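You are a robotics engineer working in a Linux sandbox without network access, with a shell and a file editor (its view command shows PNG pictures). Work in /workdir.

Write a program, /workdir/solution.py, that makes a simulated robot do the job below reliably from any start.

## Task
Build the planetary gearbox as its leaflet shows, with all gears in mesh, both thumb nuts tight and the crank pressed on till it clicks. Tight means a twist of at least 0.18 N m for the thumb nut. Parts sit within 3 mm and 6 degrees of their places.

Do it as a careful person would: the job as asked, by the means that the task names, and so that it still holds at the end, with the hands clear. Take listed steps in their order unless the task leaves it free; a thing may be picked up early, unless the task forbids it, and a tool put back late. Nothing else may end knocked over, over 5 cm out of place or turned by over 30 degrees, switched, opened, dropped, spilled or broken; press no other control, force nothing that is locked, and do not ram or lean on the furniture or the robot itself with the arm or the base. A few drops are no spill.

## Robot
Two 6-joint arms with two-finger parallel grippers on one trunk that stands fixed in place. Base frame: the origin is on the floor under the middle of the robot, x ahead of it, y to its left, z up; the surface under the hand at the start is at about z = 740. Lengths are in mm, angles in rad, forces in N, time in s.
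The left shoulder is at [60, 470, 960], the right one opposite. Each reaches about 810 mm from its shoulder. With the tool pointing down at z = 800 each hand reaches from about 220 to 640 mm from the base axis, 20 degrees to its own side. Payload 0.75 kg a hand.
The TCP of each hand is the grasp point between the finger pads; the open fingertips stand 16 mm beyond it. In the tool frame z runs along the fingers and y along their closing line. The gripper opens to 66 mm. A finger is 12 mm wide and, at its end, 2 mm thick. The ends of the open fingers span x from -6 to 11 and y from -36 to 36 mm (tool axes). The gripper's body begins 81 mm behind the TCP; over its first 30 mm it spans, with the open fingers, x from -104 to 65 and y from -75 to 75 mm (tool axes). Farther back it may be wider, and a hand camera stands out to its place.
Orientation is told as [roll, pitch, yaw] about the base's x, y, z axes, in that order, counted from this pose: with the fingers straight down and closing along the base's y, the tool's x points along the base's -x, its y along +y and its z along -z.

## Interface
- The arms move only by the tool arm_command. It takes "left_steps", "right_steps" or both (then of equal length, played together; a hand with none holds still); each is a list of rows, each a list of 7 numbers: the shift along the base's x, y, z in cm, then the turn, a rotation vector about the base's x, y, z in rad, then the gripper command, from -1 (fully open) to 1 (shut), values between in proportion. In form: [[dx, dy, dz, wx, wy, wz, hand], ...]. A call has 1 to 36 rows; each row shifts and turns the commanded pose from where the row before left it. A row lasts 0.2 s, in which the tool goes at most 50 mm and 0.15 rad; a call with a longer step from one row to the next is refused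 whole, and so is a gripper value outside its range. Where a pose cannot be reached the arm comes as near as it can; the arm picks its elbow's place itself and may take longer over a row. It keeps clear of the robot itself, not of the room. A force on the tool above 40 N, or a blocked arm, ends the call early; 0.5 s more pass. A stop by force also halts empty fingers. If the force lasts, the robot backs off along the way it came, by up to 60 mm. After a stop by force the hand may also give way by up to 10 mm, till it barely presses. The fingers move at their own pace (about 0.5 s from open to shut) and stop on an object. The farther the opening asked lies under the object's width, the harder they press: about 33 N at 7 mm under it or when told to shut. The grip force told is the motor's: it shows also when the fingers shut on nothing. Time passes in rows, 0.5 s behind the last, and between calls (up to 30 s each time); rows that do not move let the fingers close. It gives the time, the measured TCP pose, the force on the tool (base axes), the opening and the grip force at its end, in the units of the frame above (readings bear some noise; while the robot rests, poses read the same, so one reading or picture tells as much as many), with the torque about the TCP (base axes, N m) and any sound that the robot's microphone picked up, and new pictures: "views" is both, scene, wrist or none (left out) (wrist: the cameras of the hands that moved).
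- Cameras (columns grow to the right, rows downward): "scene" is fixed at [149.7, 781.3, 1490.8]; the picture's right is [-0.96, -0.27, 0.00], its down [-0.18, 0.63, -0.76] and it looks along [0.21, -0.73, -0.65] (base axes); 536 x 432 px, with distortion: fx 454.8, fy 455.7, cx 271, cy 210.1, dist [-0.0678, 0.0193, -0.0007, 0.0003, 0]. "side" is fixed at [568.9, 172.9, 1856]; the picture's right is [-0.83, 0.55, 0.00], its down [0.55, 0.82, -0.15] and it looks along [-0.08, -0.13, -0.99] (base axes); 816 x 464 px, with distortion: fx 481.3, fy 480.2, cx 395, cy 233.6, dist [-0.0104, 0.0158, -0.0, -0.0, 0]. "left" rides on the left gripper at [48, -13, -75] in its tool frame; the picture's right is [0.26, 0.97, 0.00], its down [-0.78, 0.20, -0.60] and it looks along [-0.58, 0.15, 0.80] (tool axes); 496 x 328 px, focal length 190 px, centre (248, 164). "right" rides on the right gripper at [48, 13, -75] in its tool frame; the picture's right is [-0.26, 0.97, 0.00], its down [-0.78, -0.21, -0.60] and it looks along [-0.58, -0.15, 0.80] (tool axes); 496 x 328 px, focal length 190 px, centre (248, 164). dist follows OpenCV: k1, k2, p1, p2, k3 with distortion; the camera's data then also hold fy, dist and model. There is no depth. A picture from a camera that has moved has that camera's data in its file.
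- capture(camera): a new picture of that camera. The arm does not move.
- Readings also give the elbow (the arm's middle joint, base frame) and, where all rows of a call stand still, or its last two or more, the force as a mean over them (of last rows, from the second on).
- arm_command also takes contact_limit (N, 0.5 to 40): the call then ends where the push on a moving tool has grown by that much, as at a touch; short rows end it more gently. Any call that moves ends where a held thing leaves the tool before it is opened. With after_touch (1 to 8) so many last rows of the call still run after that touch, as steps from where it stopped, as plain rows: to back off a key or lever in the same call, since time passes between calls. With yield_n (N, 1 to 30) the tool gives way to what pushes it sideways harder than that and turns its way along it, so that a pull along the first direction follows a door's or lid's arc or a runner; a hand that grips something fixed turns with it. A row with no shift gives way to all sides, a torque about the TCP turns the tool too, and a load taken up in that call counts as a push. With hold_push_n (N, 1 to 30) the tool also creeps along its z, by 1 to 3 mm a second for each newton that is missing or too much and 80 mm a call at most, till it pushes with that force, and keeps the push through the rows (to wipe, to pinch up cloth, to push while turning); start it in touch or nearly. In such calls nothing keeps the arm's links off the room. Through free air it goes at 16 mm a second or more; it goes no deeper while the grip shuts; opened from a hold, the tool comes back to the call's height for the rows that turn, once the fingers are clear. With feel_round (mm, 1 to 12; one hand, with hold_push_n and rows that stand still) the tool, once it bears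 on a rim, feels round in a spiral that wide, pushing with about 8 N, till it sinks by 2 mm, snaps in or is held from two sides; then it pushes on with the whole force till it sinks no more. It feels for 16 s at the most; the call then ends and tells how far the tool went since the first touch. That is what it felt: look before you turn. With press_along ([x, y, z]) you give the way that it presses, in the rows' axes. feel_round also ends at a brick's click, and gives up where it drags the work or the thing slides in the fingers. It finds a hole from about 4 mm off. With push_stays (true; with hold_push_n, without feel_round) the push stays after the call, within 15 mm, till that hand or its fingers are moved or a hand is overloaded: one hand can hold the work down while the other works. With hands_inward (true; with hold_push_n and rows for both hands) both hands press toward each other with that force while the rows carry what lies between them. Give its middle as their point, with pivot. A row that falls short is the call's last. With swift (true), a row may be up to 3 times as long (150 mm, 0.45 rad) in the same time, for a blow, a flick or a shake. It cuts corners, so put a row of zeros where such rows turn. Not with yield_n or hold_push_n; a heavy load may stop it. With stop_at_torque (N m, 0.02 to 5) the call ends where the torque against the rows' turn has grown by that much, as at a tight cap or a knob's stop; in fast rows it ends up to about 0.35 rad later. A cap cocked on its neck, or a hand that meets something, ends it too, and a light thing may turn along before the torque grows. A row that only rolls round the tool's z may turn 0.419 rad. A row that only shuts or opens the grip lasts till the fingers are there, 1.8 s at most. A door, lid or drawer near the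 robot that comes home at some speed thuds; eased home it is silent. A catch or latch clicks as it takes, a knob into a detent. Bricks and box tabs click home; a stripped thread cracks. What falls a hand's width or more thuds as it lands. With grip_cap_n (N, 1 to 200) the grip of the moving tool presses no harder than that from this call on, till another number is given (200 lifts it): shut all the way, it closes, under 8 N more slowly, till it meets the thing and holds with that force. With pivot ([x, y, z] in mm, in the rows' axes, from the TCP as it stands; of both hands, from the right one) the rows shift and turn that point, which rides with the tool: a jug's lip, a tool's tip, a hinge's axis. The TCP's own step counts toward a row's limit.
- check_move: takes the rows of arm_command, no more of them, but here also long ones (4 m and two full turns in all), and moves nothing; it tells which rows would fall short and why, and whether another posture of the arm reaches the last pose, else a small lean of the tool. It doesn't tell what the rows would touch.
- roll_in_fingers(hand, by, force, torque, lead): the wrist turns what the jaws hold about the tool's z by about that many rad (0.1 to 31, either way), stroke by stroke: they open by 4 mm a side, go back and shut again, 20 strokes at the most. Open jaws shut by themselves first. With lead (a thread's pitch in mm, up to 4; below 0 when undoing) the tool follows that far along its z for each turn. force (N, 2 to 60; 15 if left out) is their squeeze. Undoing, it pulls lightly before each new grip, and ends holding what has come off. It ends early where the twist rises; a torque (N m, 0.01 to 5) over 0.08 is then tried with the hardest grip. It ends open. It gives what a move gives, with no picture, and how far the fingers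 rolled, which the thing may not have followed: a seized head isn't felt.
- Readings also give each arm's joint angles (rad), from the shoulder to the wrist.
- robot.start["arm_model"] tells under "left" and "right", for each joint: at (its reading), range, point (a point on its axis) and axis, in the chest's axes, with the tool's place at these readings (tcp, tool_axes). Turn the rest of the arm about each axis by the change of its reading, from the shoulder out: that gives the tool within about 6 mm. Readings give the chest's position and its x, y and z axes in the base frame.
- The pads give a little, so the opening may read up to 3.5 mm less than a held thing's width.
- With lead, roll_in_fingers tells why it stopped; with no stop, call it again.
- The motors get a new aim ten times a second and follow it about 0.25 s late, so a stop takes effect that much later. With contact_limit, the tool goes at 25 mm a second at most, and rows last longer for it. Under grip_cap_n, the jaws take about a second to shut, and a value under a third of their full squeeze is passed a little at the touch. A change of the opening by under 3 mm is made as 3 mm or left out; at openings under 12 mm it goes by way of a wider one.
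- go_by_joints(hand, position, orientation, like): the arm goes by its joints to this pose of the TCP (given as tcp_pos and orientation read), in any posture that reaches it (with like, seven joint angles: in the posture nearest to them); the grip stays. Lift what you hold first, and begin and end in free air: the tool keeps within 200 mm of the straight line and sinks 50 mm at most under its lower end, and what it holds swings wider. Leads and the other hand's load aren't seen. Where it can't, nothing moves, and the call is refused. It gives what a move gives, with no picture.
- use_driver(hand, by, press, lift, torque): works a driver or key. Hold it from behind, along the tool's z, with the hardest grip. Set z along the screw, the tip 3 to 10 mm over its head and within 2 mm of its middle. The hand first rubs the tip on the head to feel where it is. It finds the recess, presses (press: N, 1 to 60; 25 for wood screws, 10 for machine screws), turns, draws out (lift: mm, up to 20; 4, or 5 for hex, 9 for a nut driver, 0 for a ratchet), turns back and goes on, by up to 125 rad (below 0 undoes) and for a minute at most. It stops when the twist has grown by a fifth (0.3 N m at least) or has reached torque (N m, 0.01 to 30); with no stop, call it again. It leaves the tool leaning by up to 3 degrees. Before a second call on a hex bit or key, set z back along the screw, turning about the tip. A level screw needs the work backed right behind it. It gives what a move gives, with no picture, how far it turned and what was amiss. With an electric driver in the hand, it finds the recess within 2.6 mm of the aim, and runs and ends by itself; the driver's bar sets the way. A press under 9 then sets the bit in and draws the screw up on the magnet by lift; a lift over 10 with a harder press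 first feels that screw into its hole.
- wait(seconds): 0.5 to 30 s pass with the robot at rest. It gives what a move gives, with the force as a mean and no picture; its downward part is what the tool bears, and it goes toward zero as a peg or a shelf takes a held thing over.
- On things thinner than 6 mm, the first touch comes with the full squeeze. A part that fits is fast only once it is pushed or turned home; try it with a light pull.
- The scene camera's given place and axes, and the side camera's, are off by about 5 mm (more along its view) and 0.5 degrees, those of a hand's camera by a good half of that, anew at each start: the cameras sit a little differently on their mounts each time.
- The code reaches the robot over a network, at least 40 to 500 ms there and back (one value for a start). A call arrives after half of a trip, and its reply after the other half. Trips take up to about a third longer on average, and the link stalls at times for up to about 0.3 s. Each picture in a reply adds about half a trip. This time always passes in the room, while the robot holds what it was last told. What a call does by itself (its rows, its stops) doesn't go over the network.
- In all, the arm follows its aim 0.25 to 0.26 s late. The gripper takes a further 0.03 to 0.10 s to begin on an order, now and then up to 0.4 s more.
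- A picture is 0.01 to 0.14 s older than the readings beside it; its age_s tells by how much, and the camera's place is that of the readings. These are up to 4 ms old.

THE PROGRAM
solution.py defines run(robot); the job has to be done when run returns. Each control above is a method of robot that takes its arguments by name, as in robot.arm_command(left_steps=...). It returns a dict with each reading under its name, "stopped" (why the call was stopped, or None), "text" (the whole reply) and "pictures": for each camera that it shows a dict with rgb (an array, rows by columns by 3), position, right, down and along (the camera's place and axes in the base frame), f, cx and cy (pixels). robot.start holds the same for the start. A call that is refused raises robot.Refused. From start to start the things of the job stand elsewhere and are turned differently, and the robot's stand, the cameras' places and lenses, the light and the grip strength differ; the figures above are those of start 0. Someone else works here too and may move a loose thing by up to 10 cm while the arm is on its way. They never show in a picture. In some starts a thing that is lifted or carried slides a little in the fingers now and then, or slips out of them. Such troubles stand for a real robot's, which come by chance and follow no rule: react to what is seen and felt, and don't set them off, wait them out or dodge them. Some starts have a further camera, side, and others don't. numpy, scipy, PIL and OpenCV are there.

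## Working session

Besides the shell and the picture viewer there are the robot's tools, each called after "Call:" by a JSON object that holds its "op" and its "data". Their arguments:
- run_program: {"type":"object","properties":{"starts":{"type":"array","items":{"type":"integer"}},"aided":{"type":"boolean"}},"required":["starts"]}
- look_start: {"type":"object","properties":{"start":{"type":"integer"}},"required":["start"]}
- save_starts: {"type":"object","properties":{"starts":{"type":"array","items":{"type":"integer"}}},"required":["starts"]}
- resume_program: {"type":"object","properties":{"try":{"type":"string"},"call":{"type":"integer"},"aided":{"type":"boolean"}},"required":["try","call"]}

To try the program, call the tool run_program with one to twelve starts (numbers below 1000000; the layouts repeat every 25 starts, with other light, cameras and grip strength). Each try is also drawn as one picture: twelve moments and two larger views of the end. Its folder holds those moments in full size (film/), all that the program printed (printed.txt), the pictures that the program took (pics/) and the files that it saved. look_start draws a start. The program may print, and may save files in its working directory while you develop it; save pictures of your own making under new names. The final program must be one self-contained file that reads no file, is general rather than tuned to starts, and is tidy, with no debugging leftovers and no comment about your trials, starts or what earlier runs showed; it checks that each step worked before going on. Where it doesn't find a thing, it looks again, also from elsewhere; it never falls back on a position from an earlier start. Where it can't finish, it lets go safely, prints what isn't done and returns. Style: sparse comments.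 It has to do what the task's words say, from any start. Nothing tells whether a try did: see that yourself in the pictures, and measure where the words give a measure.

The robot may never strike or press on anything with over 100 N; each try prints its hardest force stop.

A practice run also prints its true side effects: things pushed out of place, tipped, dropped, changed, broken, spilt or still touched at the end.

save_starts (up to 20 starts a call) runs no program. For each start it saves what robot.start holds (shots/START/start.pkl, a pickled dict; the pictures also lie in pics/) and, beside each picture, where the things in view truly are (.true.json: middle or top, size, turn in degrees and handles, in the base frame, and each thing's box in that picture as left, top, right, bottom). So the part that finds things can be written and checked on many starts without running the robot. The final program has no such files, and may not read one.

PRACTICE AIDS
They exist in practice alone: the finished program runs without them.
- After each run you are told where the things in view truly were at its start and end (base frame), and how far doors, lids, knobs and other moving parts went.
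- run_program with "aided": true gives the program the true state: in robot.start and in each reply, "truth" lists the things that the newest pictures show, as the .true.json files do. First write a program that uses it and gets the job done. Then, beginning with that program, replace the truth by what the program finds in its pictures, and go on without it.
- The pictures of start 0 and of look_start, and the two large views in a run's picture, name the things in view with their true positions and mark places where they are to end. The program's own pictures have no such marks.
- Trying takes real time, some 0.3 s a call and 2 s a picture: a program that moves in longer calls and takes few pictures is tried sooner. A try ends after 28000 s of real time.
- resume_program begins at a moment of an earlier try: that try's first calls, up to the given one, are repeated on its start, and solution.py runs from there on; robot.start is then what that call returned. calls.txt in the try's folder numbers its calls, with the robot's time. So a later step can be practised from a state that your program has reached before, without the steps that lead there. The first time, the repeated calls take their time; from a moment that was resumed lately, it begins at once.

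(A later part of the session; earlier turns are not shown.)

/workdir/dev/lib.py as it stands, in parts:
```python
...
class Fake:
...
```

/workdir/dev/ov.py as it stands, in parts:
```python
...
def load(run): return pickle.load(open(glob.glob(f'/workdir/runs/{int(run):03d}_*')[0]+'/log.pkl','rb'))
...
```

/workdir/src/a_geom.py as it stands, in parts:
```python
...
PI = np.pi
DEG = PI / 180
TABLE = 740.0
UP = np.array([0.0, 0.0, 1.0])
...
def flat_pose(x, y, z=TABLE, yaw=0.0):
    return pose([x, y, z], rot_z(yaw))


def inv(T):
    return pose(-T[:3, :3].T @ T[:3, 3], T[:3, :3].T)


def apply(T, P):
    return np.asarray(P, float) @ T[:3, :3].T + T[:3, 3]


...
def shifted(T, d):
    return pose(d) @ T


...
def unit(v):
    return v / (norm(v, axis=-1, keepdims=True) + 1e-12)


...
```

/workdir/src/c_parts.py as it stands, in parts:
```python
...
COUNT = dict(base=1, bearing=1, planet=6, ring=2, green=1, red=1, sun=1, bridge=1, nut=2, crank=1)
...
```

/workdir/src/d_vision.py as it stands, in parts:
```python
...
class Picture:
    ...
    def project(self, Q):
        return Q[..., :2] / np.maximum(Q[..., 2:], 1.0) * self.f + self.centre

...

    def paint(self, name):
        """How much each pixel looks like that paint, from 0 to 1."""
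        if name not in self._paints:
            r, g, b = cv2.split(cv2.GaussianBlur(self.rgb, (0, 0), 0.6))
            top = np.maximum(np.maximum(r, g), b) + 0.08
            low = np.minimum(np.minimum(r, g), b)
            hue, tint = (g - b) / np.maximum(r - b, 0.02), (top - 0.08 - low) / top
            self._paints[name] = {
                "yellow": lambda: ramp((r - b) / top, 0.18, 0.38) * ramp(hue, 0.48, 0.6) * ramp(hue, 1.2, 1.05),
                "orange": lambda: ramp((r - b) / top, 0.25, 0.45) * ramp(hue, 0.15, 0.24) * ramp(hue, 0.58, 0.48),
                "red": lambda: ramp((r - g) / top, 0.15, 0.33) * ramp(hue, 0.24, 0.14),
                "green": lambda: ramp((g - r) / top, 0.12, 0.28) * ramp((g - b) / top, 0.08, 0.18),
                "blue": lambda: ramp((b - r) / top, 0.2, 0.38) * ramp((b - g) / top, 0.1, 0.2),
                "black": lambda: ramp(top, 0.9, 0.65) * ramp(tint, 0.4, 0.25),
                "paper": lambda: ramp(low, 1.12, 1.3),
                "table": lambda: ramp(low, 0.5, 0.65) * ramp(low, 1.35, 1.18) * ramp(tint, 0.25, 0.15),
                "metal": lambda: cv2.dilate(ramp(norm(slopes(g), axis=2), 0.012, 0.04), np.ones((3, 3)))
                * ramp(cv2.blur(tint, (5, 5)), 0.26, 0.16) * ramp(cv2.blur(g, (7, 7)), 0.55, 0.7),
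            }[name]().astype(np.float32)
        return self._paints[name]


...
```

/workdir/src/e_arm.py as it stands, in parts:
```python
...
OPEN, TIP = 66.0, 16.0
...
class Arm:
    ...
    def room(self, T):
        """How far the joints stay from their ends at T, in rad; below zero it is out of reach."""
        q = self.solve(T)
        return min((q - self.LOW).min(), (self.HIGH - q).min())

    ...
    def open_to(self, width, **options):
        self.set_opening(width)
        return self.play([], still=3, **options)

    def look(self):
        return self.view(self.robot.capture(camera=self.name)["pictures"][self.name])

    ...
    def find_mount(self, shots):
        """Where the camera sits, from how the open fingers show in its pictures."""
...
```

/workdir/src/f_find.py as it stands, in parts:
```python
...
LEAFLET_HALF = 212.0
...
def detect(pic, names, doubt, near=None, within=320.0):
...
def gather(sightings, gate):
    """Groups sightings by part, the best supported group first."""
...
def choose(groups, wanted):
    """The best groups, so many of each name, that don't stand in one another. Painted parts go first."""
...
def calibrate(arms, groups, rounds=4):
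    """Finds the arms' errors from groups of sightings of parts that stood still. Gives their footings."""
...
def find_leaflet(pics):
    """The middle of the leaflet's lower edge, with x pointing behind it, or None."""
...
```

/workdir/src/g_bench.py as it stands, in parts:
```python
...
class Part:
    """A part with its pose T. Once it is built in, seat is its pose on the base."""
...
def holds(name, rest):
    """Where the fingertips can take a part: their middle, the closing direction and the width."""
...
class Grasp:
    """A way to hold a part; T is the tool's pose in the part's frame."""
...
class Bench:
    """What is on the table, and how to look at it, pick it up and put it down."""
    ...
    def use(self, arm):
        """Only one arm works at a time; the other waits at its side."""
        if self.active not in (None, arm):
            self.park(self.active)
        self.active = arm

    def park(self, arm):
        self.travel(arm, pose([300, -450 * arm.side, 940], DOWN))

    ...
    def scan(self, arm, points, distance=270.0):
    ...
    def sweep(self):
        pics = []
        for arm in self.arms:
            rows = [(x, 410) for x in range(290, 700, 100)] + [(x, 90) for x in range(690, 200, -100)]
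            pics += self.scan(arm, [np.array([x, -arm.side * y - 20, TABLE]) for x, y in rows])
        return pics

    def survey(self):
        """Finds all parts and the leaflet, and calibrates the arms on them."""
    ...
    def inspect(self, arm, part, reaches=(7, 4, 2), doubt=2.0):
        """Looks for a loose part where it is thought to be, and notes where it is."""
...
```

```bash
cd /workdir; cat src/f_find.py src/g_bench.py
```

```text
# ---------------------------------------------------------------- finding things

AREA = np.array([[200.0, -700.0], [840.0, 620.0]])
GRID = 2.5
LEAFLET_HALF = 212.0


def top_view(pic, image, height, box):
    """The image laid on a level plane, with x down the rows, and where that is valid."""
    x, y = (np.arange(a, b, GRID) for a, b in box.T)
    P = np.dstack([*np.meshgrid(x, y, indexing="ij"), np.full((len(x), len(y)), TABLE + height)])
    eye = pic.eye
    Q = apply(inv(eye), P)
    uv = pic.project(Q)
    steep = eye[2, 3] - P[..., 2] > 0.5 * norm(Q, axis=2)
    valid = (steep & (Q[..., 2] > 20) & pic.inside(uv)) * (sample(pic.free, uv) > 0.9)
    return sample(image, uv), valid.astype(np.float32)


def correlate(image, kernel):
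    return cv2.filter2D(image, -1, kernel.astype(np.float32), borderType=cv2.BORDER_CONSTANT)


def mean_under(image, valid, kernel, least):
    seen = correlate(valid, kernel)
    return np.where(seen > least * kernel.sum(), correlate(image * valid, kernel) / np.maximum(seen, 1e-3), np.nan)


def grid_round(radius, yaw):
    steps = np.arange(-int(radius / GRID), int(radius / GRID) + 1) * GRID
    return np.dstack([*np.meshgrid(steps, steps, indexing="ij"), np.zeros((len(steps),) * 2)]) @ rot_z(yaw)


@functools.lru_cache(None)
def stencil(name, rest, yaw):
    """Masks of a part from above, and of the table round it."""
    shape = SHAPES[name]
    flat = grid_round(norm(np.maximum(-shape.low, shape.high)[:2]) + 22, yaw)
    inside = np.any([shape.holds(apply(inv(RESTS[name][rest]), flat + z * UP)) for z in range(2, 30, 2)], 0)
    away = cv2.distanceTransform((~inside).astype(np.uint8), cv2.DIST_L2, 3) * GRID
    return inside, (away > 7) & (away < 16)


def window(mask, pad):
    i, j = np.nonzero(mask)
    return np.s_[max(i.min() - pad, 0):i.max() + pad, max(j.min() - pad, 0):j.max() + pad]


def plate_scores(pic, box):
    """How well the picture's edges follow the base plate's outline, for each yaw."""
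    grey, valid = top_view(pic, pic.rgb.mean(2), 5, box)
    valid = cv2.erode(valid, np.ones((3, 3)))
    if valid.any():
        part = window(valid, 15)
        dy, dx = cv2.split(slopes(cv2.GaussianBlur(grey[part], (0, 0), 0.7)))
        edge = ((dx + 1j * dy) ** 2 / (dx ** 2 + dy ** 2 + 0.012 ** 2)) * valid[part]
        for yaw in np.arange(0, PI, 7.5 * DEG):
            x, y, _ = np.abs(grid_round(100, yaw)).transpose(2, 0, 1)
            ends, sides = (np.abs(x - 78) < 5) & (y < 52), (np.abs(y - 55) < 5) & (x < 75)
            along = correlate((edge * np.exp(-2j * yaw)).real.astype(np.float32), 1.0 * ends - sides)
            yield part, 0, yaw, 1.8 * along / (ends | sides).sum()


def stencil_scores(pic, name, box):
    """How well the picture's paint fills the part's outline with bare table round it."""
    layers = np.dstack([pic.paint(SHAPES[name].paint or "metal"), pic.paint("table")])
    layers, valid = top_view(pic, layers, min(0.6 * SHAPES[name].high[2], 14), box)
    solid = cv2.erode(layers[..., 0] * valid, np.ones((3, 3))) > 0.6
    if solid.sum() > 8:
        part = window(solid, len(stencil(name, 0, 0.0)[0]) // 2)
        paint, table = cv2.split(layers[part])
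        yaws = np.arange(0, PERIOD[name], 12 * DEG) if PERIOD[name] > 1 else [0.0]
        for rest, yaw in itertools.product(range(len(RESTS[name])), yaws):
            inside, outside = stencil(name, rest, yaw)
            clutter = mean_under(paint + 0.6 * (1 - table), valid[part], outside, 0.35)
            yield part, rest, yaw, mean_under(paint, valid[part], inside, 0.55) - clutter


def candidates(pic, name, box):
    """Rough footings at which the picture may show such a part."""
    best = np.zeros((*np.ceil((box[1] - box[0]) / GRID).astype(int), 3))
    for part, rest, yaw, score in plate_scores(pic, box) if name == "base" else stencil_scores(pic, name, box):
        better = score > best[part][..., 0]
        best[part][better] = np.c_[score[better], np.tile([rest, yaw], (better.sum(), 1))]
    clear = int(max(SHAPES[name].high[0], 22) / GRID)
    for _ in range(COUNT[name] + 2):
        i, j = np.unravel_index(best[..., 0].argmax(), best.shape[:2])
        score, rest, yaw = best[i, j]
        if score < 0.45:
            break
        yield flat_pose(*(box[0] + GRID * np.array([i, j])), yaw=yaw), int(rest), score
        best[max(i - clear, 0):i + clear + 1, max(j - clear, 0):j + clear + 1, 0] = 0


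class Sighting:
    """A part on the table in one picture; the fit is that of its footing, a level frame."""

    def __init__(self, pic, name, rest, fit):
        self.arm, self.q, self.name, self.rest, self.fit = pic.arm, pic.q, name, rest, fit
        self.weight = max(fit.score - 0.3, 0) * fit.share * min(1.0, 250 / norm(fit.T[:3, 3]))

    @property
    def T(self):
        return self.arm.eye(self.q) @ self.fit.T

    @property
    def spot(self):
        """Where the line of sight meets the table."""
        eye, p = self.arm.eye(self.q)[:3, 3], self.T[:3, 3]
        return (eye + (p - eye) * (eye[2] - TABLE) / (eye[2] - p[2]))[:2]


def sight(pic, name, footing, rest, doubt, reaches=(7, 4, 2), screens=()):
    """The best fit of a part near that footing; doubt is that of its height, in mm."""
    parts, back = [(SHAPES[name], RESTS[name][rest])], inv(pic.eye)
    spread = [20, 20, doubt, doubt * 0.006, doubt * 0.006, 0.3]
    turns = (0, -0.17, 0.17) if PERIOD[name] == PI / 6 else (0,)
    screens = [(shape, back @ T) for shape, T in screens]
    fits = [fit_pose(pic, parts, back @ footing @ pose(R=rot_z(a)), spread, screens, reaches) for a in turns]
    return Sighting(pic, name, rest, max(fits, key=lambda fit: fit.score))


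def detect(pic, names, doubt, near=None, within=320.0):
    centre = pic.eye[:2, 3] if near is None else near[:2]
    box = np.clip([centre - within, centre + within], *AREA)
    for name in names:
        for footing, rest, rough in candidates(pic, name, box):
            seen = sight(pic, name, footing, rest, doubt)
            seen.weight *= min(rough, 0.8) / 0.8
            if seen.weight > 0.03:
                yield seen


def gather(sightings, gate):
    """Groups sightings by part, the best supported group first."""
    groups = []
    for seen in sorted(sightings, key=lambda s: -s.weight):
        spot = seen.spot
        for group, centre in groups:
            if group[0].name == seen.name and norm(spot - centre) < gate:
                group.append(seen)
                break
        else:
            groups.append(([seen], spot))
    return sorted((group for group, _ in groups), key=lambda group: -sum(s.weight for s in group))


def choose(groups, wanted):
    """The best groups, so many of each name, that don't stand in one another. Painted parts go first."""
    chosen = []
    for group in sorted(groups, key=lambda g: g[0].name in ("sun", "bearing")):
        name, T = group[0].name, group[0].T
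        if sum(g[0].name == name for g in chosen) < wanted.get(name, 0) and not any(overlap(name, T, g[0].name, g[0].T) for g in chosen):
            chosen.append(group)
    return chosen


def overlap(name, T, other, U):
    def covers(name, T, point):
        p = apply(inv(T), point)[:2]
        return ((p > SHAPES[name].low[:2] - 8) & (p < SHAPES[name].high[:2] + 8)).all()
    return covers(name, T, U[:3, 3]) or covers(other, U, T[:3, 3])


def calibrate(arms, groups, rounds=4):
    """Finds the arms' errors from groups of sightings of parts that stood still. Gives their footings."""
    m = len(Arm.DOUBT)
    places = np.array([[*g[0].spot, yaw_of(g[0].T)] for g in groups])
    for k in range(rounds):
        size = m * len(arms) + places.size
        H = np.diag(np.r_[np.tile(Arm.DOUBT, len(arms)), np.tile([100, 100, 1.0], len(groups))] ** -2.0)
        b = -H @ np.r_[np.concatenate([arm.errors for arm in arms]), np.zeros(places.size)]
        for i, group in enumerate(groups):
            for seen in (s for s in group if s.rest == group[0].rest):
                arm, T = seen.arm, seen.T
                twist = wrap(yaw_of(T) - places[i, 2], PERIOD[seen.name] or 1e-9)
                r = offset(flat_pose(*places[i, :2], yaw=yaw_of(T) - twist), T)
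                J = np.zeros((6, size))
                first = m * arms.index(arm)
                for j, step in enumerate(np.diag(Arm.DOUBT * 1e-3)):
                    J[:, first + j] = offset(T, arm.eye(seen.q, arm.errors + step) @ seen.fit.T) / step[j]
                first = m * len(arms) + 3 * i
                J[:3, first:first + 2], J[5, first + 2] = -T[:2, :3].T, -1
                local = np.r_[np.full(3, 0.6 + 0.004 * norm(seen.fit.T[:3, 3])), np.full(3, 0.4 * DEG)]
                W = np.linalg.inv(np.linalg.inv(seen.fit.info * 40 / seen.fit.count + 1e-6 * np.eye(6)) + np.diag(local ** 2))
                W /= 1 + (r @ W @ r) / (12 * 4 ** max(rounds - 2 - k, 0))
                H += J.T @ W @ J
                b -= J.T @ W @ r
        step = np.linalg.solve(H, b)
        for a, arm in enumerate(arms):
            arm.errors = arm.errors + step[m * a:m * a + m]
        places += step[m * len(arms):].reshape(-1, 3)
    return [flat_pose(x, y, yaw=yaw) for x, y, yaw in places]


def find_leaflet(pics):
    """The middle of the leaflet's lower edge, with x pointing behind it, or None."""
    views = [top_view(pic, pic.paint("paper"), 0, AREA) for pic in pics]
    seen = sum(valid for _, valid in views)
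    paper = (sum(image * valid for image, valid in views) / np.maximum(seen, 1))[int(350 / GRID):]
    best = 0.25, None
    for yaw in np.arange(-40, 41, 2) * DEG:
        x, y, _ = grid_round(LEAFLET_HALF + 35, yaw).transpose(2, 0, 1)
        on = (x > 0) & (x < 22) & (np.abs(y) < LEAFLET_HALF)
        off = (x > -25) & (x < 10) & (np.abs(y) < LEAFLET_HALF + 25) & ~on
        score = correlate(paper, on / on.sum() - off / off.sum())
        i, j = np.unravel_index(score.argmax(), score.shape)
        if score[i, j] > best[0]:
            best = score[i, j], flat_pose(*(AREA[0] + [350, 0] + GRID * np.array([i, j])), yaw=yaw)
    return best[1]


# ---------------------------------------------------------------- the bench

class Trouble(Exception):
    pass


class Part:
    """A part with its pose T. Once it is built in, seat is its pose on the base."""

    def __init__(self, name, footing, rest=0):
        self.name, self.shape, self.seat = name, SHAPES[name], None
        self.lay(footing, rest)

    def lay(self, footing, rest):
        self.T, self.rest = footing @ RESTS[self.name][rest], rest

    @property
    def footing(self):
        return self.T @ inv(RESTS[self.name][self.rest])

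    @property
    def middle(self):
        return apply(self.T, (self.shape.low + self.shape.high) / 2)

    @property
    def points(self):
        return apply(self.T, self.shape.skin)


def holds(name, rest):
    """Where the fingertips can take a part: their middle, the closing direction and the width."""
    if name == "ring":
        return [(polar(48.6, a) + 10 * UP, a, 11.5) for a in np.arange(5, 360, 10) * DEG if abs(np.sin(a)) > 0.7]
    if name in ("green", "red"):
        height = 13.5 if name == "green" else 17.0
        return [(polar(10.2, a) + height * UP, a, 52.5) for a in np.arange(3) * 2 * PI / 3]
    if name == "bridge":
        return [(np.array([x, 0, 1.5]), PI / 2, 36.0) for x in (0, -20, 20)]
    if name == "crank" and rest:
        side = RESTS[name][rest][1, 2]
        return [(np.array([15.3, 5 * side, 3]), 0.0, 54.5), (np.array([0, 7 * side, 4]), PI / 2, 14.0)]
    if name == "crank":
        return [(np.array([0, 0, 3.5]), PI / 2, 24.0)]
    height, width = dict(base=(40, 10), bearing=(1.5, 24), planet=(6, 33), sun=(16.5, 18), nut=(4, 25))[name]
    return [(height * UP, a, width) for a in np.arange(15, 180, 30 if name == "planet" else 15) * DEG]


class Grasp:
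    """A way to hold a part; T is the tool's pose in the part's frame."""

    def __init__(self, arm, part, middle, closing, width, lean):
        rise = 4 * np.cos(lean) + 5.25 * abs(np.sin(lean))
        pads = pose(middle + rise * UP, rot_z(closing - PI / 2) @ DOWN @ rot_y(lean))
        self.T = inv(RESTS[part.name][part.rest]) @ pads @ pose([-2.6, 0, 4 - TIP])
        self.arm, self.width, self.lean = arm, width, lean
        self.opening = min(width + 14, OPEN)


class Bench:
    """What is on the table, and how to look at it, pick it up and put it down."""

    def __init__(self, robot):
        self.robot = robot
        self.arms = [Arm(robot, name) for name in ("left", "right")]
        self.parts, self.groups, self.leaflet = [], [], np.zeros((0, 3))
        self.active = None

    def named(self, name):
        return [part for part in self.parts if part.name == name]

    def obstacles(self, near, without=(), within=190.0):
        points = np.vstack([self.leaflet] + [part.points for part in self.parts if part not in without])
        return points[norm(points[:, :2] - near[:2], axis=1) < within]

    def screens(self, near, without=()):
        return [(p.shape, p.T) for p in self.parts if p not in without and norm(p.middle - near) < 130]

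    # ------------------------------------------------ getting about

    def use(self, arm):
        """Only one arm works at a time; the other waits at its side."""
        if self.active not in (None, arm):
            self.park(self.active)
        self.active = arm

    def park(self, arm):
        self.travel(arm, pose([300, -450 * arm.side, 940], DOWN))

    def aloft(self, arm, T, height):
        T = shifted(T, UP * max(height - T[2, 3], 0))
        for _ in range(40):
            if arm.room(T) > 0 and T[0, 3] < 610:
                break
            T = shifted(T, 6 * unit((arm.shoulder - T[:3, 3]) * [1, 1, 0]))
        return T

    def travel(self, arm, T, **options):
        """Goes to T over everything on the way."""
        a, b = arm.tool[:3, 3], T[:3, 3]
        hang, spread = TIP + 4, 60.0
        if arm.held:
            hang = max(hang, a[2] - apply(arm.tool @ arm.carried, arm.held.shape.skin)[:, 2].min())
            spread = max(spread, norm(apply(arm.carried, arm.held.shape.skin)[:, :2], axis=1).max())
        points = np.vstack([p.points for p in self.parts if p is not arm.held] + [[*a[:2], TABLE + 25]])
        along = np.clip((points - a)[:, :2] @ (b - a)[:2] / max(norm((b - a)[:2]) ** 2, 1), 0, 1)
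        beside = norm((points - a - along[:, None] * (b - a))[:, :2], axis=1)
        height = points[beside < spread + 60, 2].max() + hang + 14
        stopped = arm.go(self.aloft(arm, arm.tool, height), self.aloft(arm, T, height), T, **options)
        if stopped:
            raise Trouble(f"the {arm.name} arm was stopped on its way: {stopped}")

    # ------------------------------------------------ looking

    def scan(self, arm, points, distance=270.0):
        self.use(arm)
        arm.set_opening(OPEN)
        pics = []
        for k, point in enumerate(points):
            T = arm.viewpoint(point, distance, arm.side * (0.6 if k % 2 else 0.16), max(point[0] - 480, 0) * 0.002)
            if T is not None:
                self.travel(arm, T)
                pics.append(arm.look())
        return pics

    def sweep(self):
        pics = []
        for arm in self.arms:
            rows = [(x, 410) for x in range(290, 700, 100)] + [(x, 90) for x in range(690, 200, -100)]
            pics += self.scan(arm, [np.array([x, -arm.side * y - 20, TABLE]) for x, y in rows])
        return pics

    def survey(self):
        """Finds all parts and the leaflet, and calibrates the arms on them."""
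        for arm in self.arms:
            self.use(arm)
            arm.open_to(OPEN)
            self.park(arm)
            arm.find_mount([self.robot.start["pictures"][arm.name], arm.look().shot])
        pics, sightings = [], []
        for _ in range(3):
            new = self.sweep()
            pics += new
            sightings += [seen for pic in new for seen in detect(pic, SHAPES, 10)]
            for gate in (35, 18, 14):
                self.groups = choose(gather(sightings, gate), COUNT)
                footings = calibrate(self.arms, self.groups)
            self.parts = [Part(g[0].name, footing, g[0].rest) for g, footing in zip(self.groups, footings)]
            if len(self.parts) == sum(COUNT.values()):
                break
        sheet = find_leaflet(pics)
        ys = np.arange(-LEAFLET_HALF - 8, LEAFLET_HALF + 9, 8) if sheet is not None else np.arange(-400, 401, 8)
        face = [[0.55 * z - 3, y, z] for y in ys for z in np.arange(0, 270, 12)]
        self.leaflet = apply(flat_pose(680, 0) if sheet is None else sheet, face)

    def inspect(self, arm, part, reaches=(7, 4, 2), doubt=2.0):
        """Looks for a loose part where it is thought to be, and notes where it is."""
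        pic = arm.look()
        seen = sight(pic, part.name, part.footing, part.rest, doubt, reaches, self.screens(part.middle, [part]))
        if seen.fit.score < 0.42 or seen.fit.share < 0.3:
            return None
        part.lay(seen.T, seen.rest)
        return seen

    # ------------------------------------------------ picking and putting

    def grasps(self, part, leans=(0,)):
        """The feasible grasps of a loose part, each with a cost."""
        others, own, found = self.obstacles(part.middle, [part]), part.points, []
        for arm, (middle, closing, width), flip, lean in itertools.product(self.arms, holds(part.name, part.rest), (0, PI), leans):
            grasp = Grasp(arm, part, middle, closing + flip, width, lean * DEG)
            T = part.T @ grasp.T
            room = min(arm.room(T), arm.room(shifted(T, 45 * UP)))
            if room > 0.02 and hand_gap(T, grasp.opening, own) > 0.5:
                gap = min(hand_gap(T, grasp.opening, others), hand_gap(shifted(T, 45 * UP), OPEN, others))
                if gap > 1.5:
                    grasp.cost = 12 / gap + 0.06 / room + abs(lean) / 15 + 0.3 * abs(arm.solve(T)[5]) + 0.02 * norm(middle[:2])
                    found.append(grasp)
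        return sorted(found, key=lambda grasp: grasp.cost)

    def pick(self, part, grasp):
        """Takes the part and lifts it. False if it isn't where the grasp was planned, or isn't held."""
        arm, planned = grasp.arm, part.T
        self.use(arm)
        arm.set_opening(OPEN)
        self.travel(arm, shifted(part.T @ grasp.T, 45 * UP))
        seen = [self.inspect(arm, part)]
        if not seen[0] or norm(offset(planned, part.T)[:3]) > 15:
            return False
        arm.set_opening(grasp.opening)
        for height in (16, 0):
            target = shifted(self.levelled(part, planned) @ grasp.T, height * UP)
            arm.go(target, pace=12)
            arm.settle(target, *((0.7, 1.0) if height == 0 else (1.2, 3.0)))
            seen.append(self.inspect(arm, part, (3, 2), 1.0))
        self.groups.append([s for s in seen if s])
        arm.open_to(0)
        if abs(arm.width - grasp.width) > 5:
            self.let_go(arm, grasp.opening)
            return False
        arm.held, arm.carried = part, inv(arm.tool) @ self.levelled(part, planned)
        arm.carried[1, 3] = inv(grasp.T)[1, 3]
        return True

    def levelled(self, part, like):
        """The part's pose, lying flat and turned as much like the given pose as its symmetry allows."""
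        footing, rest = part.footing, RESTS[part.name][part.rest]
        yaw = yaw_of(like @ inv(rest))
        yaw += wrap(yaw_of(footing) - yaw, PERIOD[part.name] or 1e-9)
        return flat_pose(*footing[:3, 3], yaw) @ rest

    def let_go(self, arm, opening, rise=45.0):
        arm.open_to(opening)
        arm.held = None
        arm.go(self.aloft(arm, arm.tool, arm.tool[2, 3] + rise), pace=15)

    def check_hold(self, arm, pic, loose=1.0):
        """Refits the held part in the fingers. False if it is gone."""
        part = arm.held
        spread = np.r_[np.full(3, 1.0), 0.02, 0.02, 0.05] * loose
        fit = fit_pose(pic, [(part.shape, np.eye(4))], inv(arm.mount) @ arm.carried, spread, reaches=(5, 3, 2))
        if fit.score > 0.3:
            arm.carried = arm.mount @ fit.T
        part.T = arm.tool @ arm.carried
        return fit.score > 0.3
```

```bash
cd /workdir; cat dev/wrap.py dev/t3.py dev/lib.py dev/layouts.py dev/mk.sh; ls start0/pics runs | head -40; ls dev/v
```

```text
# ======== dev only ========
import pickle, time, os, traceback, sys
np.set_printoptions(precision=2, suppress=True, linewidth=200)
LOG = []
def rec(kind, **kw):
    LOG.append(dict(kind=kind, **kw))
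class Proxy:
    def __init__(s, robot):
        s._r, s.start, s.Refused, s.n, s.truth, s.t = robot, robot.start, robot.Refused, 0, {}, 0
    def __getattr__(s, name):
        f = getattr(s._r, name)
        def call(**kw):
            r = f(**kw); s.n += 1; s.t = r.get('t', s.t)
            rec('call', name=name, args=kw, reply=r, n=s.n)
            return r
        return call
_go = Arm.go
def go(self, *poses, **kw):
    b = dict(q0=self.q.copy(), aim0=self.aim.copy(), lag=self.lag.copy(), want=self.solve(poses[-1]))
    out = _go(self, *poses, **kw)
    rec('go', hand=self.name, q=self.q.copy(), aim=self.aim.copy(), miss=self.tool[:3, 3] - poses[-1][:3, 3], free=kw.get('free', True) and not out, **b)
    return out
Arm.go = go
def dump():
    pickle.dump(LOG, open('log.pkl', 'wb'))

NAMES={'gearbox base':'base','thrust bearing':'bearing','pulley carrier':'green','geared carrier':'red','ring gear':'ring','planet gear':'planet','sun gear':'sun','bridge bar':'bridge','thumb nut':'nut','hand crank':'crank'}
def truth(name, near):
    for e in LOG[::-1][:12]:
        T=[t for t in (e.get('reply') or {}).get('truth') or [] if NAMES.get(t['name'])==name and norm(np.array(t['centre'])-near)<40]
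        if T:
            t=min(T,key=lambda t:norm(np.array(t['centre'])-near));return f"{t['centre']} yaw {t['yaw']} tilt {t['tilt']} z {t['foot_top_z']}"
_fit=fit_pose
def fit_pose(pic, parts, T, spread, screens=(), *a, **kw):
    f=_fit(pic, parts, T, spread, screens, *a, **kw)
    nm=lambda s:next((n for n in SHAPES if SHAPES[n] is s),'?')
    if DEBUG[0]: rec('fit',n=PROXY[0].n,who=sys._getframe(1).f_code.co_name,parts=[(nm(s),p) for s,p in parts],T0=T,T=f.T,score=f.score,share=f.share,count=f.count,info=f.info,spread=spread,screens=[(nm(s),p) for s,p in screens],eye=pic.eye if pic.arm else None,mount=pic.arm.mount if pic.arm else None)
    return f
DEBUG=[False];PROXY=[None]
def save_state(B,tag=''):
    keep=B.robot
    class P(pickle.Pickler):
        def persistent_id(s,o):
            if o is keep: return 'robot'
            if isinstance(o,Shape): return next(n for n in SHAPES if SHAPES[n] is o)
        def reducer_override(s,o):
            if type(o).__name__ in CLASSES and type(o) is globals()[type(o).__name__]:
                return dict,([('__cls',type(o).__name__)],),None,None,iter((k,v) for k,v in o.__dict__.items() if k!='reply')
            return NotImplemented
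    P(open(f'state{keep.n}.pkl','wb')).dump(B)
CLASSES=('Bench','Job','Arm','Part','Sighting','Fit','Grasp')
def load_state(path,robot):
    class U(pickle.Unpickler):
        def persistent_load(s,i): return robot if i=='robot' else SHAPES[i]
    memo={}
    def fix(o):
        if id(o) in memo: return memo[id(o)][1]
        if isinstance(o,dict) and '__cls' in o:
            n=object.__new__(globals()[o['__cls']]);memo[id(o)]=(o,n)
            for k,v in o.items():
                if k!='__cls': setattr(n,k,fix(v))
            return n
        if isinstance(o,list): return [fix(v) for v in o]
        if isinstance(o,tuple): return tuple(fix(v) for v in o)
        if isinstance(o,dict): return {k:fix(v) for k,v in o.items()}
        return o
    return fix(U(open(path,'rb')).load())
def run(robot):
    robot=PROXY[0]=Proxy(robot);rec('start',reply=robot.start)
    try:
        B=Bench(robot);B.survey();DEBUG[0]=True;save_state(B);print('surveyed',robot.n,len(B.parts))
        for name in 'bearing green ring planet red sun bridge nut crank'.split():
            opts=[(g.cost,p,g) for p in B.named(name) for g in B.grasps(p)[:1]]
            if not opts: print(name,'no grasp');continue
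            c,p,g=min(opts,key=lambda o:o[0]);a=g.arm;n0=robot.n
            ok=B.pick(p,g);print(name,a.name,ok,'calls',robot.n-n0,'w',a.width,g.width,'off',offset(inv(g.T),a.carried) if ok else '')
            if not ok: continue
            T0=a.tool;c0=a.carried
            a.go(shifted(T0,[0,0,40]));h=B.check_hold(a,a.look());d=offset(c0,a.carried)
            print('   held',h,round(LOG[-1]['score'],2),d[:3],d[3:]/DEG,'w',a.width,truth(name,p.middle),'est',p.middle,round(tilt_of(p.T)/DEG,1))
            a.go(T0,pace=10,free=False);B.let_go(a,g.opening)
    finally: dump()
import sys,glob,pickle,os,time,json
sys.path.insert(0,'/workdir/dev')
exec(''.join(open(f).read() for f in sorted(glob.glob('/workdir/src/[a-z]_*.py'))))
from sheet import sheet
np.set_printoptions(precision=2,suppress=True,linewidth=200)
_s=open('/workdir/dev/ov.py').read()
exec(_s[_s.index('NAMES='):_s.index('def dark_free')])
def rundir(run,start=None): return sorted(glob.glob(f'/workdir/runs/{int(run):03d}_start'+('*' if start is None else str(start))))[0]
def load(run,start=None): return pickle.load(open(rundir(run,start)+'/log.pkl','rb'))
class Fake:
    def __init__(s,start): s.start=start
def replay(L):
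    """arms and the pictures they took"""
    st=L[0]['reply'];arms={h:Arm(Fake(st),h) for h in('left','right')}
    for h,a in arms.items(): a.find_mount([st['pictures'][h]])
    pics=[]
    for e in L:
        if e['kind']=='call':
            r=e['reply']
            if 'left_tcp_pos' in r:
                for a in arms.values(): a.take(r)
            for h in arms:
                if h in (r.get('pictures') or {}):
                    p=arms[h].view(r['pictures'][h]);p.truth=r.get('truth');p.n=e['n'];pics.append(p)
    return arms,pics
def masked(pic):
    im=pic.raw[:,:,::-1].astype(np.uint8).copy()
    cs,_=cv2.findContours((pic.free<.5).astype(np.uint8),cv2.RETR_LIST,cv2.CHAIN_APPROX_SIMPLE)
    cv2.drawContours(im,cs,-1,(255,0,255),1);return im
def layout(s):
    T={}
    for s2 in (s,s+25):
        got={}
        for f in glob.glob(f'/workdir/shots/{s2}/pics/*.true.json'):
            for t in json.load(open(f))['things']:
                if t['name'] in NAMES: got[(t['name'],tuple(t['centre']))]=t
        if len(got)>len(T): T=got
    return [(NAMES[t['name']],true_pose(t)[1] if t['tilt']<10 else flat_pose(*t['centre'][:2])) for t in T.values()]
#!/bin/bash
cd /workdir; cat src/[a-z]_*.py "$@" > solution.py; python3 -m py_compile solution.py && wc -l solution.py
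runs:
003_start0
004_start0
005_start25
006_start25
007_start25
008_start25
009_start0
009_start1
009_start2
009_start3
010_start1
011_start1
012_start1
013_start1
014_start13

start0/pics:
000_left.json
000_left.png
000_right.json
000_right.png
000_scene.json
000_scene.png
000_side.json
000_side.png
a.png
b.png
cal0.pkl
cal1.pkl
cal2.pkl
cal3.pkl
```

View /workdir/start0/pics/000_scene.png

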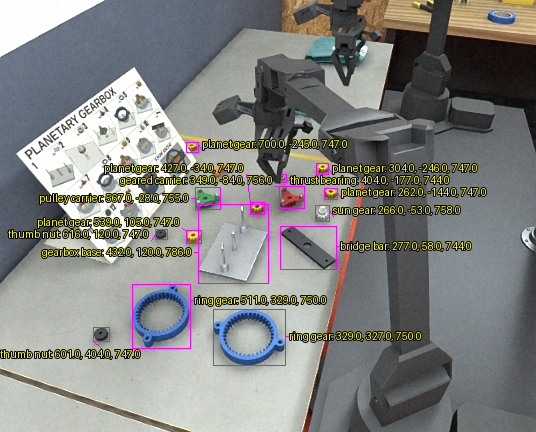

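```bash
cd /workdir; cat dev/ov.py; cat dev/sheet.py; ls runs/014_start13 runs/014_start13/film; python3 - <<'E'
import json
d=json.load(open('/workdir/shots/0/pics/000_side.true.json'))
print(d.keys())
seen=set()
for t in d['things']:
    if t['name'] not in seen: print(t); seen.add(t['name'])
for k in d:
    if k!='things': print(k,str(d[k])[:1500])
E
```

```text
import sys,glob,pickle,os
sys.path.insert(0,'dev')
for f in sorted(glob.glob('/workdir/src/[a-d]_*.py')): exec(open(f).read())
from sheet import sheet
np.set_printoptions(precision=2,suppress=True,linewidth=200)
def load(run): return pickle.load(open(glob.glob(f'/workdir/runs/{int(run):03d}_*')[0]+'/log.pkl','rb'))
NAMES={'gearbox base':'base','thrust bearing':'bearing','pulley carrier':'green','geared carrier':'red','ring gear':'ring','planet gear':'planet','sun gear':'sun','bridge bar':'bridge','thumb nut':'nut','hand crank':'crank'}
def true_pose(t):
    n=NAMES[t['name']];S=SHAPES[n];R=rot_z(t['yaw']*DEG)
    c=(S.low+S.high)/2
    if n in('green','red'): c=np.array([5.5,0,c[2]])
    p=np.array(t['centre'])-R@c
    p[2]=t['foot_top_z'][0]
    return n,pose(p,R)
def overlay(pic,items,box=None,size=500,gamma=0.8,pad=12):
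    pts=[]
    for S,T in items:
        P,a,o,b=S.outline(inv(T)[:3,3]);Q=apply(T,P);k=Q[:,2]>10;pts.append((pic.project(Q[k]),b[k]))
    if box is None:
        a=np.vstack([p for p,b in pts]);a=a[pic.inside(a,0)]
        if not len(a): a=np.array([[0,0],pic.size])
        c=(a.min(0)+a.max(0))/2;r=np.ptp(a,axis=0).max()/2+pad;s=size/(2*r);W=H=size
    else: c=(pic.size-1)/2;s=box;W,H=(pic.size*s).astype(int)
    M=np.array([[s,0,W/2-s*c[0]],[0,s,H/2-s*c[1]]])
    im=cv2.warpAffine(pic.raw[:,:,::-1],M,(W,H),flags=cv2.INTER_CUBIC)
    im=(255*(np.clip(im,0,255)/255.)**gamma).astype(np.uint8)
    for uv,b in pts:
        for (u,v),bb in zip(uv@M[:,:2].T+M[:,2],b):
            if abs(u)<5000 and abs(v)<5000: cv2.circle(im,(int(u*8),int(v*8)),8,(255,0,255) if bb else (255,255,0),-1,cv2.LINE_AA,3)
    return im
def dark_free(pic):
    m=(pic.raw.max(2)<85).astype(np.uint8);m[:95]=0
    n,lab=cv2.connectedComponents(m);ids=set(lab[-1])|set(lab[110:,0])|set(lab[110:,-1]);ids.discard(0)
    pic.free=1-cv2.dilate(np.isin(lab,list(ids)).astype(np.float32),np.ones((7,7)))
import cv2,sys,numpy as np
def sheet(files,cols,out,scale=1.0,labels=None):
    ims=[cv2.imread(f) if isinstance(f,str) else f for f in files]
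    ims=[cv2.resize(i,None,fx=scale,fy=scale,interpolation=cv2.INTER_AREA if scale<1 else cv2.INTER_CUBIC) for i in ims]
    h=max(i.shape[0] for i in ims);w=max(i.shape[1] for i in ims)
    rows=(len(ims)+cols-1)//cols
    S=np.zeros((rows*h,cols*w,3),np.uint8)
    for k,i in enumerate(ims):
        i=i.copy()
        if labels: cv2.putText(i,str(labels[k]),(3,14),0,0.5,(0,0,255),1)
        S[k//cols*h:k//cols*h+i.shape[0],k%cols*w:k%cols*w+i.shape[1]]=i
    cv2.imwrite(out,S)
if __name__=='__main__':
    sheet(sys.argv[4:],int(sys.argv[1]),sys.argv[3],float(sys.argv[2]),[f.split('/')[-1][:-4] if 'shots' not in f else f.split('/')[1] for f in sys.argv[4:]])
runs/014_start13:
calls.txt
film
film.png
log.pkl
pics
printed.txt
solution.py
state49.pkl

runs/014_start13/film:
00_0s.png
01_21s.png
02_35s.png
03_55s.png
04_76s.png
05_117s.png
06_131s.png
07_156s.png
08_184s.png
09_217s.png
10_243s.png
11_284s.png
dict_keys(['time_s', 'things'])
{'name': 'gearbox base', 'centre': [432.0, 120.0, 786.0], 'size': [156.0, 110.0, 92.0], 'yaw': -90.0, 'tilt': 0, 'foot_top_z': [740.0, 832.0], 'box': [393, 220, 469, 294]}
{'name': 'thrust bearing', 'centre': [404.0, -177.0, 744.0], 'size': [24.0, 24.0, 9.0], 'yaw': -72.0, 'tilt': 0, 'foot_top_z': [740.0, 749.0], 'box': [365, 139, 375, 150]}
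{'name': 'pulley carrier', 'centre': [567.0, -28.0, 755.0], 'size': [61.0, 70.0, 30.0], 'yaw': -41.0, 'tilt': 0, 'foot_top_z': [740.0, 770.0], 'box': [333, 218, 361, 248]}
{'name': 'geared carrier', 'centre': [349.0, -84.0, 756.0], 'size': [61.0, 70.0, 33.0], 'yaw': -170.0, 'tilt': 0, 'foot_top_z': [740.0, 773.0], 'box': [393, 152, 422, 179]}
{'name': 'ring gear', 'centre': [511.0, 329.0, 750.0], 'size': [141.0, 108.0, 20.0], 'yaw': -87.0, 'tilt': 0, 'foot_top_z': [740.0, 760.0], 'box': [429, 322, 479, 376]}
{'name': 'planet gear', 'centre': [304.0, -246.0, 747.0], 'size': [34.0, 34.0, 14.0], 'yaw': 129.0, 'tilt': 0, 'foot_top_z': [740.0, 754.0], 'box': [382, 93, 396, 107]}
{'name': 'sun gear', 'centre': [266.0, -53.0, 758.0], 'size': [34.0, 34.0, 36.0], 'yaw': -27.0, 'tilt': 0, 'foot_top_z': [740.0, 776.0], 'box': [439, 147, 454, 162]}
{'name': 'bridge bar', 'centre': [277.0, 58.0, 744.0], 'size': [144.0, 36.0, 8.0], 'yaw': -34.0, 'tilt': 0, 'foot_top_z': [740.0, 748.0], 'box': [439, 188, 500, 203]}
{'name': 'thumb nut', 'centre': [601.0, 404.0, 747.0], 'size': [26.0, 26.0, 14.0], 'yaw': -176.0, 'tilt': 0, 'foot_top_z': [740.0, 754.0], 'box': [433, 394, 445, 407]}
time_s 0.0
```

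```bash
cd /workdir; cp -r src dev/src_v1; python3 - <<'E'
import re
s=open('src/g_bench.py').read()
a=s.index('    def survey(self):');b=s.index('    def inspect(')
s=s[:a]+'''    def survey(self):
        """Finds all parts and the leaflet, and calibrates the arms on them."""
        for arm in self.arms:
            self.use(arm)
            arm.open_to(OPEN)
            self.park(arm)
            arm.find_mount([self.robot.start["pictures"][arm.name], arm.look().shot])
        sheet = find_leaflet(self.search(10))
        ys = np.arange(-LEAFLET_HALF - 8, LEAFLET_HALF + 9, 8) if sheet is not None else np.arange(-400, 401, 8)
        face = [[0.55 * z - 3, y, z] for y in ys for z in np.arange(0, 270, 12)]
        self.leaflet = apply(flat_pose(680, 0) if sheet is None else sheet, face)

    def search(self, doubt=3):
        """Looks all over the table for the parts that aren't built in, from new places while some are missing."""
        built = [part for part in self.parts if part.seat is not None]
        wanted = {name: n - sum(part.name == name for part in built) for name, n in COUNT.items()}
        pics, sightings = [], []
        for _ in range(3):
            for pic in self.sweep():
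                if built:
                    pic.hide(np.vstack([part.points for part in built]))
                pics.append(pic)
                sightings += detect(pic, [name for name in wanted if wanted[name]], doubt)
            for gate in (35, 18, 14) if doubt > 5 else (14,):
                groups = choose(gather(sightings, gate), wanted)
                footings = calibrate(self.arms, groups + self.groups)
            if len(groups) == sum(wanted.values()):
                break
        self.parts = built + [Part(g[0].name, footing, g[0].rest) for g, footing in zip(groups, footings)]
        self.groups += groups
        return pics

'''+s[b:]
a=s.index('    def sweep(self):');b=s.index('    def survey(')
s=s[:a]+'''    def sweep(self):
        pics, shift = [], (0, 45, -45)[self.sweeps % 3]
        self.sweeps += 1
        for arm in self.arms:
            rows = [(x, 410) for x in range(290, 700, 100)] + [(x, 90) for x in range(690, 200, -100)]
            pics += self.scan(arm, [np.array([x - abs(shift) / 2, shift - arm.side * y - 20, TABLE]) for x, y in rows])
        return pics

'''+s[b:]
s=s.replace("        self.active = None\n","        self.active, self.sweeps = None, 0\n")
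open('src/g_bench.py','w').write(s)
s=open('src/d_vision.py').read()
s=s.replace('''    def paint(self, name):''','''    def hide(self, points):
        uv = self.project(apply(inv(self.eye), points))
        cv2.fillConvexPoly(self.free, cv2.convexHull(np.clip(uv, -3000, 3000).astype(np.int32)), 0)

    def paint(self, name):''')
open('src/d_vision.py','w').write(s)
E
cat > dev/home.py <<'E'
exec(open('/workdir/dev/lib.py').read())
st=pickle.load(open('/workdir/shots/0/start.pkl','rb'))
B=Bench(Fake(st))
# best joint room per arm for each insertion, over base poses
def best(arm,name,seats,extra):
    part=Part(name,flat_pose(0,0));r=-1
    for (m,c,w) in holds(name,0):
        for flip in (0,PI):
            g=Grasp(arm,part,m,c+flip,w,0)
            for S in seats:
                T=S@g.T
                r=max(r,min(arm.room(T),arm.room(shifted(T,extra*UP))))
    return r
for x,y in ((335,0),(355,0),(375,0),(395,0),(355,30),(375,40),(400,60)):
  for yaw in (0,30,60,90):
    Bp=flat_pose(x,y,yaw=yaw*DEG);out=[]
    for arm in B.arms:
        f=lambda *a,**k:Bp@flat_pose(*a,**k)
        far=unit((Bp[:3,3]-arm.shoulder)*[1,1,0])*30
        out.append([best(arm,'ring',[f(0,0,28),f(0,0,28,PI)],90),best(arm,'planet',[shifted(f(0,0,56),far)],40),best(arm,'bridge',[f(0,0,68)],50),best(arm,'nut',[f(62,0,76)],40),best(arm,'nut',[f(-62,0,76)],40),best(arm,'crank',[f(0,0,78)],40)])
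    print(x,y,yaw,np.array(out[0]),np.array(out[1]))
E
python3 dev/home.py
```

```text
335 0 0 [0.45 0.19 0.37 0.19 0.46 0.35] [0.45 0.19 0.37 0.19 0.46 0.35]
335 0 30 [0.45 0.19 0.33 0.34 0.34 0.35] [ 0.44  0.19  0.39 -0.2   0.54  0.36]
335 0 60 [0.45 0.19 0.37 0.46 0.2  0.35] [ 0.41  0.19  0.4  -0.2   0.56  0.34]
335 0 90 [ 0.44  0.19  0.39  0.54 -0.2   0.36] [ 0.44  0.19  0.39 -0.2   0.54  0.36]
355 0 0 [0.42 0.13 0.34 0.1  0.43 0.31] [0.42 0.13 0.34 0.1  0.43 0.31]
355 0 30 [0.42 0.13 0.29 0.28 0.3  0.3 ] [ 0.41  0.13  0.35 -0.2   0.51  0.31]
355 0 60 [0.42 0.13 0.33 0.41 0.14 0.31] [ 0.38  0.13  0.36 -0.2   0.53  0.29]
355 0 90 [ 0.41  0.13  0.36  0.5  -0.2   0.31] [ 0.41  0.13  0.36 -0.2   0.5   0.31]
375 0 0 [ 0.38  0.04  0.29 -0.2   0.39  0.26] [ 0.38  0.04  0.29 -0.2   0.39  0.26]
375 0 30 [0.38 0.04 0.24 0.22 0.26 0.25] [ 0.37  0.04  0.31 -0.2   0.47  0.26]
375 0 60 [ 0.38  0.04  0.28  0.37 -0.06  0.26] [ 0.34  0.04  0.31 -0.2   0.5   0.24]
375 0 90 [ 0.38  0.04  0.32  0.46 -0.2   0.26] [ 0.38  0.04  0.32 -0.2   0.46  0.26]
395 0 0 [ 0.34 -0.2   0.24 -0.2   0.36  0.2 ] [ 0.34 -0.2   0.24 -0.2   0.36  0.2 ]
395 0 30 [ 0.34 -0.2   0.19  0.14  0.21  0.19] [ 0.33 -0.2   0.28 -0.2   0.44  0.2 ]
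395 0 60 [ 0.34 -0.2   0.22  0.31 -0.2   0.19] [ 0.31 -0.2   0.26 -0.2   0.46  0.17]
395 0 90 [ 0.34 -0.2   0.27  0.42 -0.2   0.2 ] [ 0.34 -0.2   0.27 -0.2   0.42  0.2 ]
355 30 0 [0.49 0.26 0.43 0.26 0.52 0.41] [ 0.33 -0.2   0.22 -0.2   0.32  0.17]
355 30 30 [0.49 0.26 0.39 0.38 0.41 0.4 ] [ 0.33 -0.2   0.26 -0.2   0.42  0.18]
355 30 60 [0.49 0.26 0.42 0.49 0.29 0.41] [ 0.28 -0.2   0.25 -0.2   0.45  0.15]
355 30 90 [0.49 0.26 0.45 0.57 0.17 0.41] [ 0.33 -0.2   0.26 -0.2   0.42  0.18]
375 40 0 [0.48 0.25 0.42 0.23 0.51 0.4 ] [ 0.26 -0.2   0.1  -0.2   0.24 -0.2 ]
375 40 30 [0.48 0.25 0.38 0.36 0.41 0.39] [ 0.25 -0.2   0.16 -0.2   0.35 -0.2 ]
375 40 60 [0.48 0.25 0.41 0.47 0.28 0.4 ] [ 0.21 -0.2   0.15 -0.2   0.38 -0.2 ]
375 40 90 [0.48 0.25 0.44 0.56 0.16 0.4 ] [ 0.26 -0.2   0.16 -0.2   0.34 -0.2 ]
400 60 0 [0.48 0.25 0.43 0.22 0.53 0.4 ] [ 0.11 -0.2  -0.2  -0.2  -0.2  -0.2 ]
400 60 30 [0.48 0.25 0.39 0.35 0.42 0.39] [ 0.1  -0.2  -0.2  -0.2   0.21 -0.2 ]
400 60 60 [0.48 0.25 0.4  0.46 0.3  0.4 ] [-0.14 -0.2  -0.2  -0.2   0.25 -0.2 ]
400 60 90 [0.48 0.25 0.44 0.55 0.17 0.4 ] [ 0.11 -0.2  -0.2  -0.2   0.19 -0.2 ]
```

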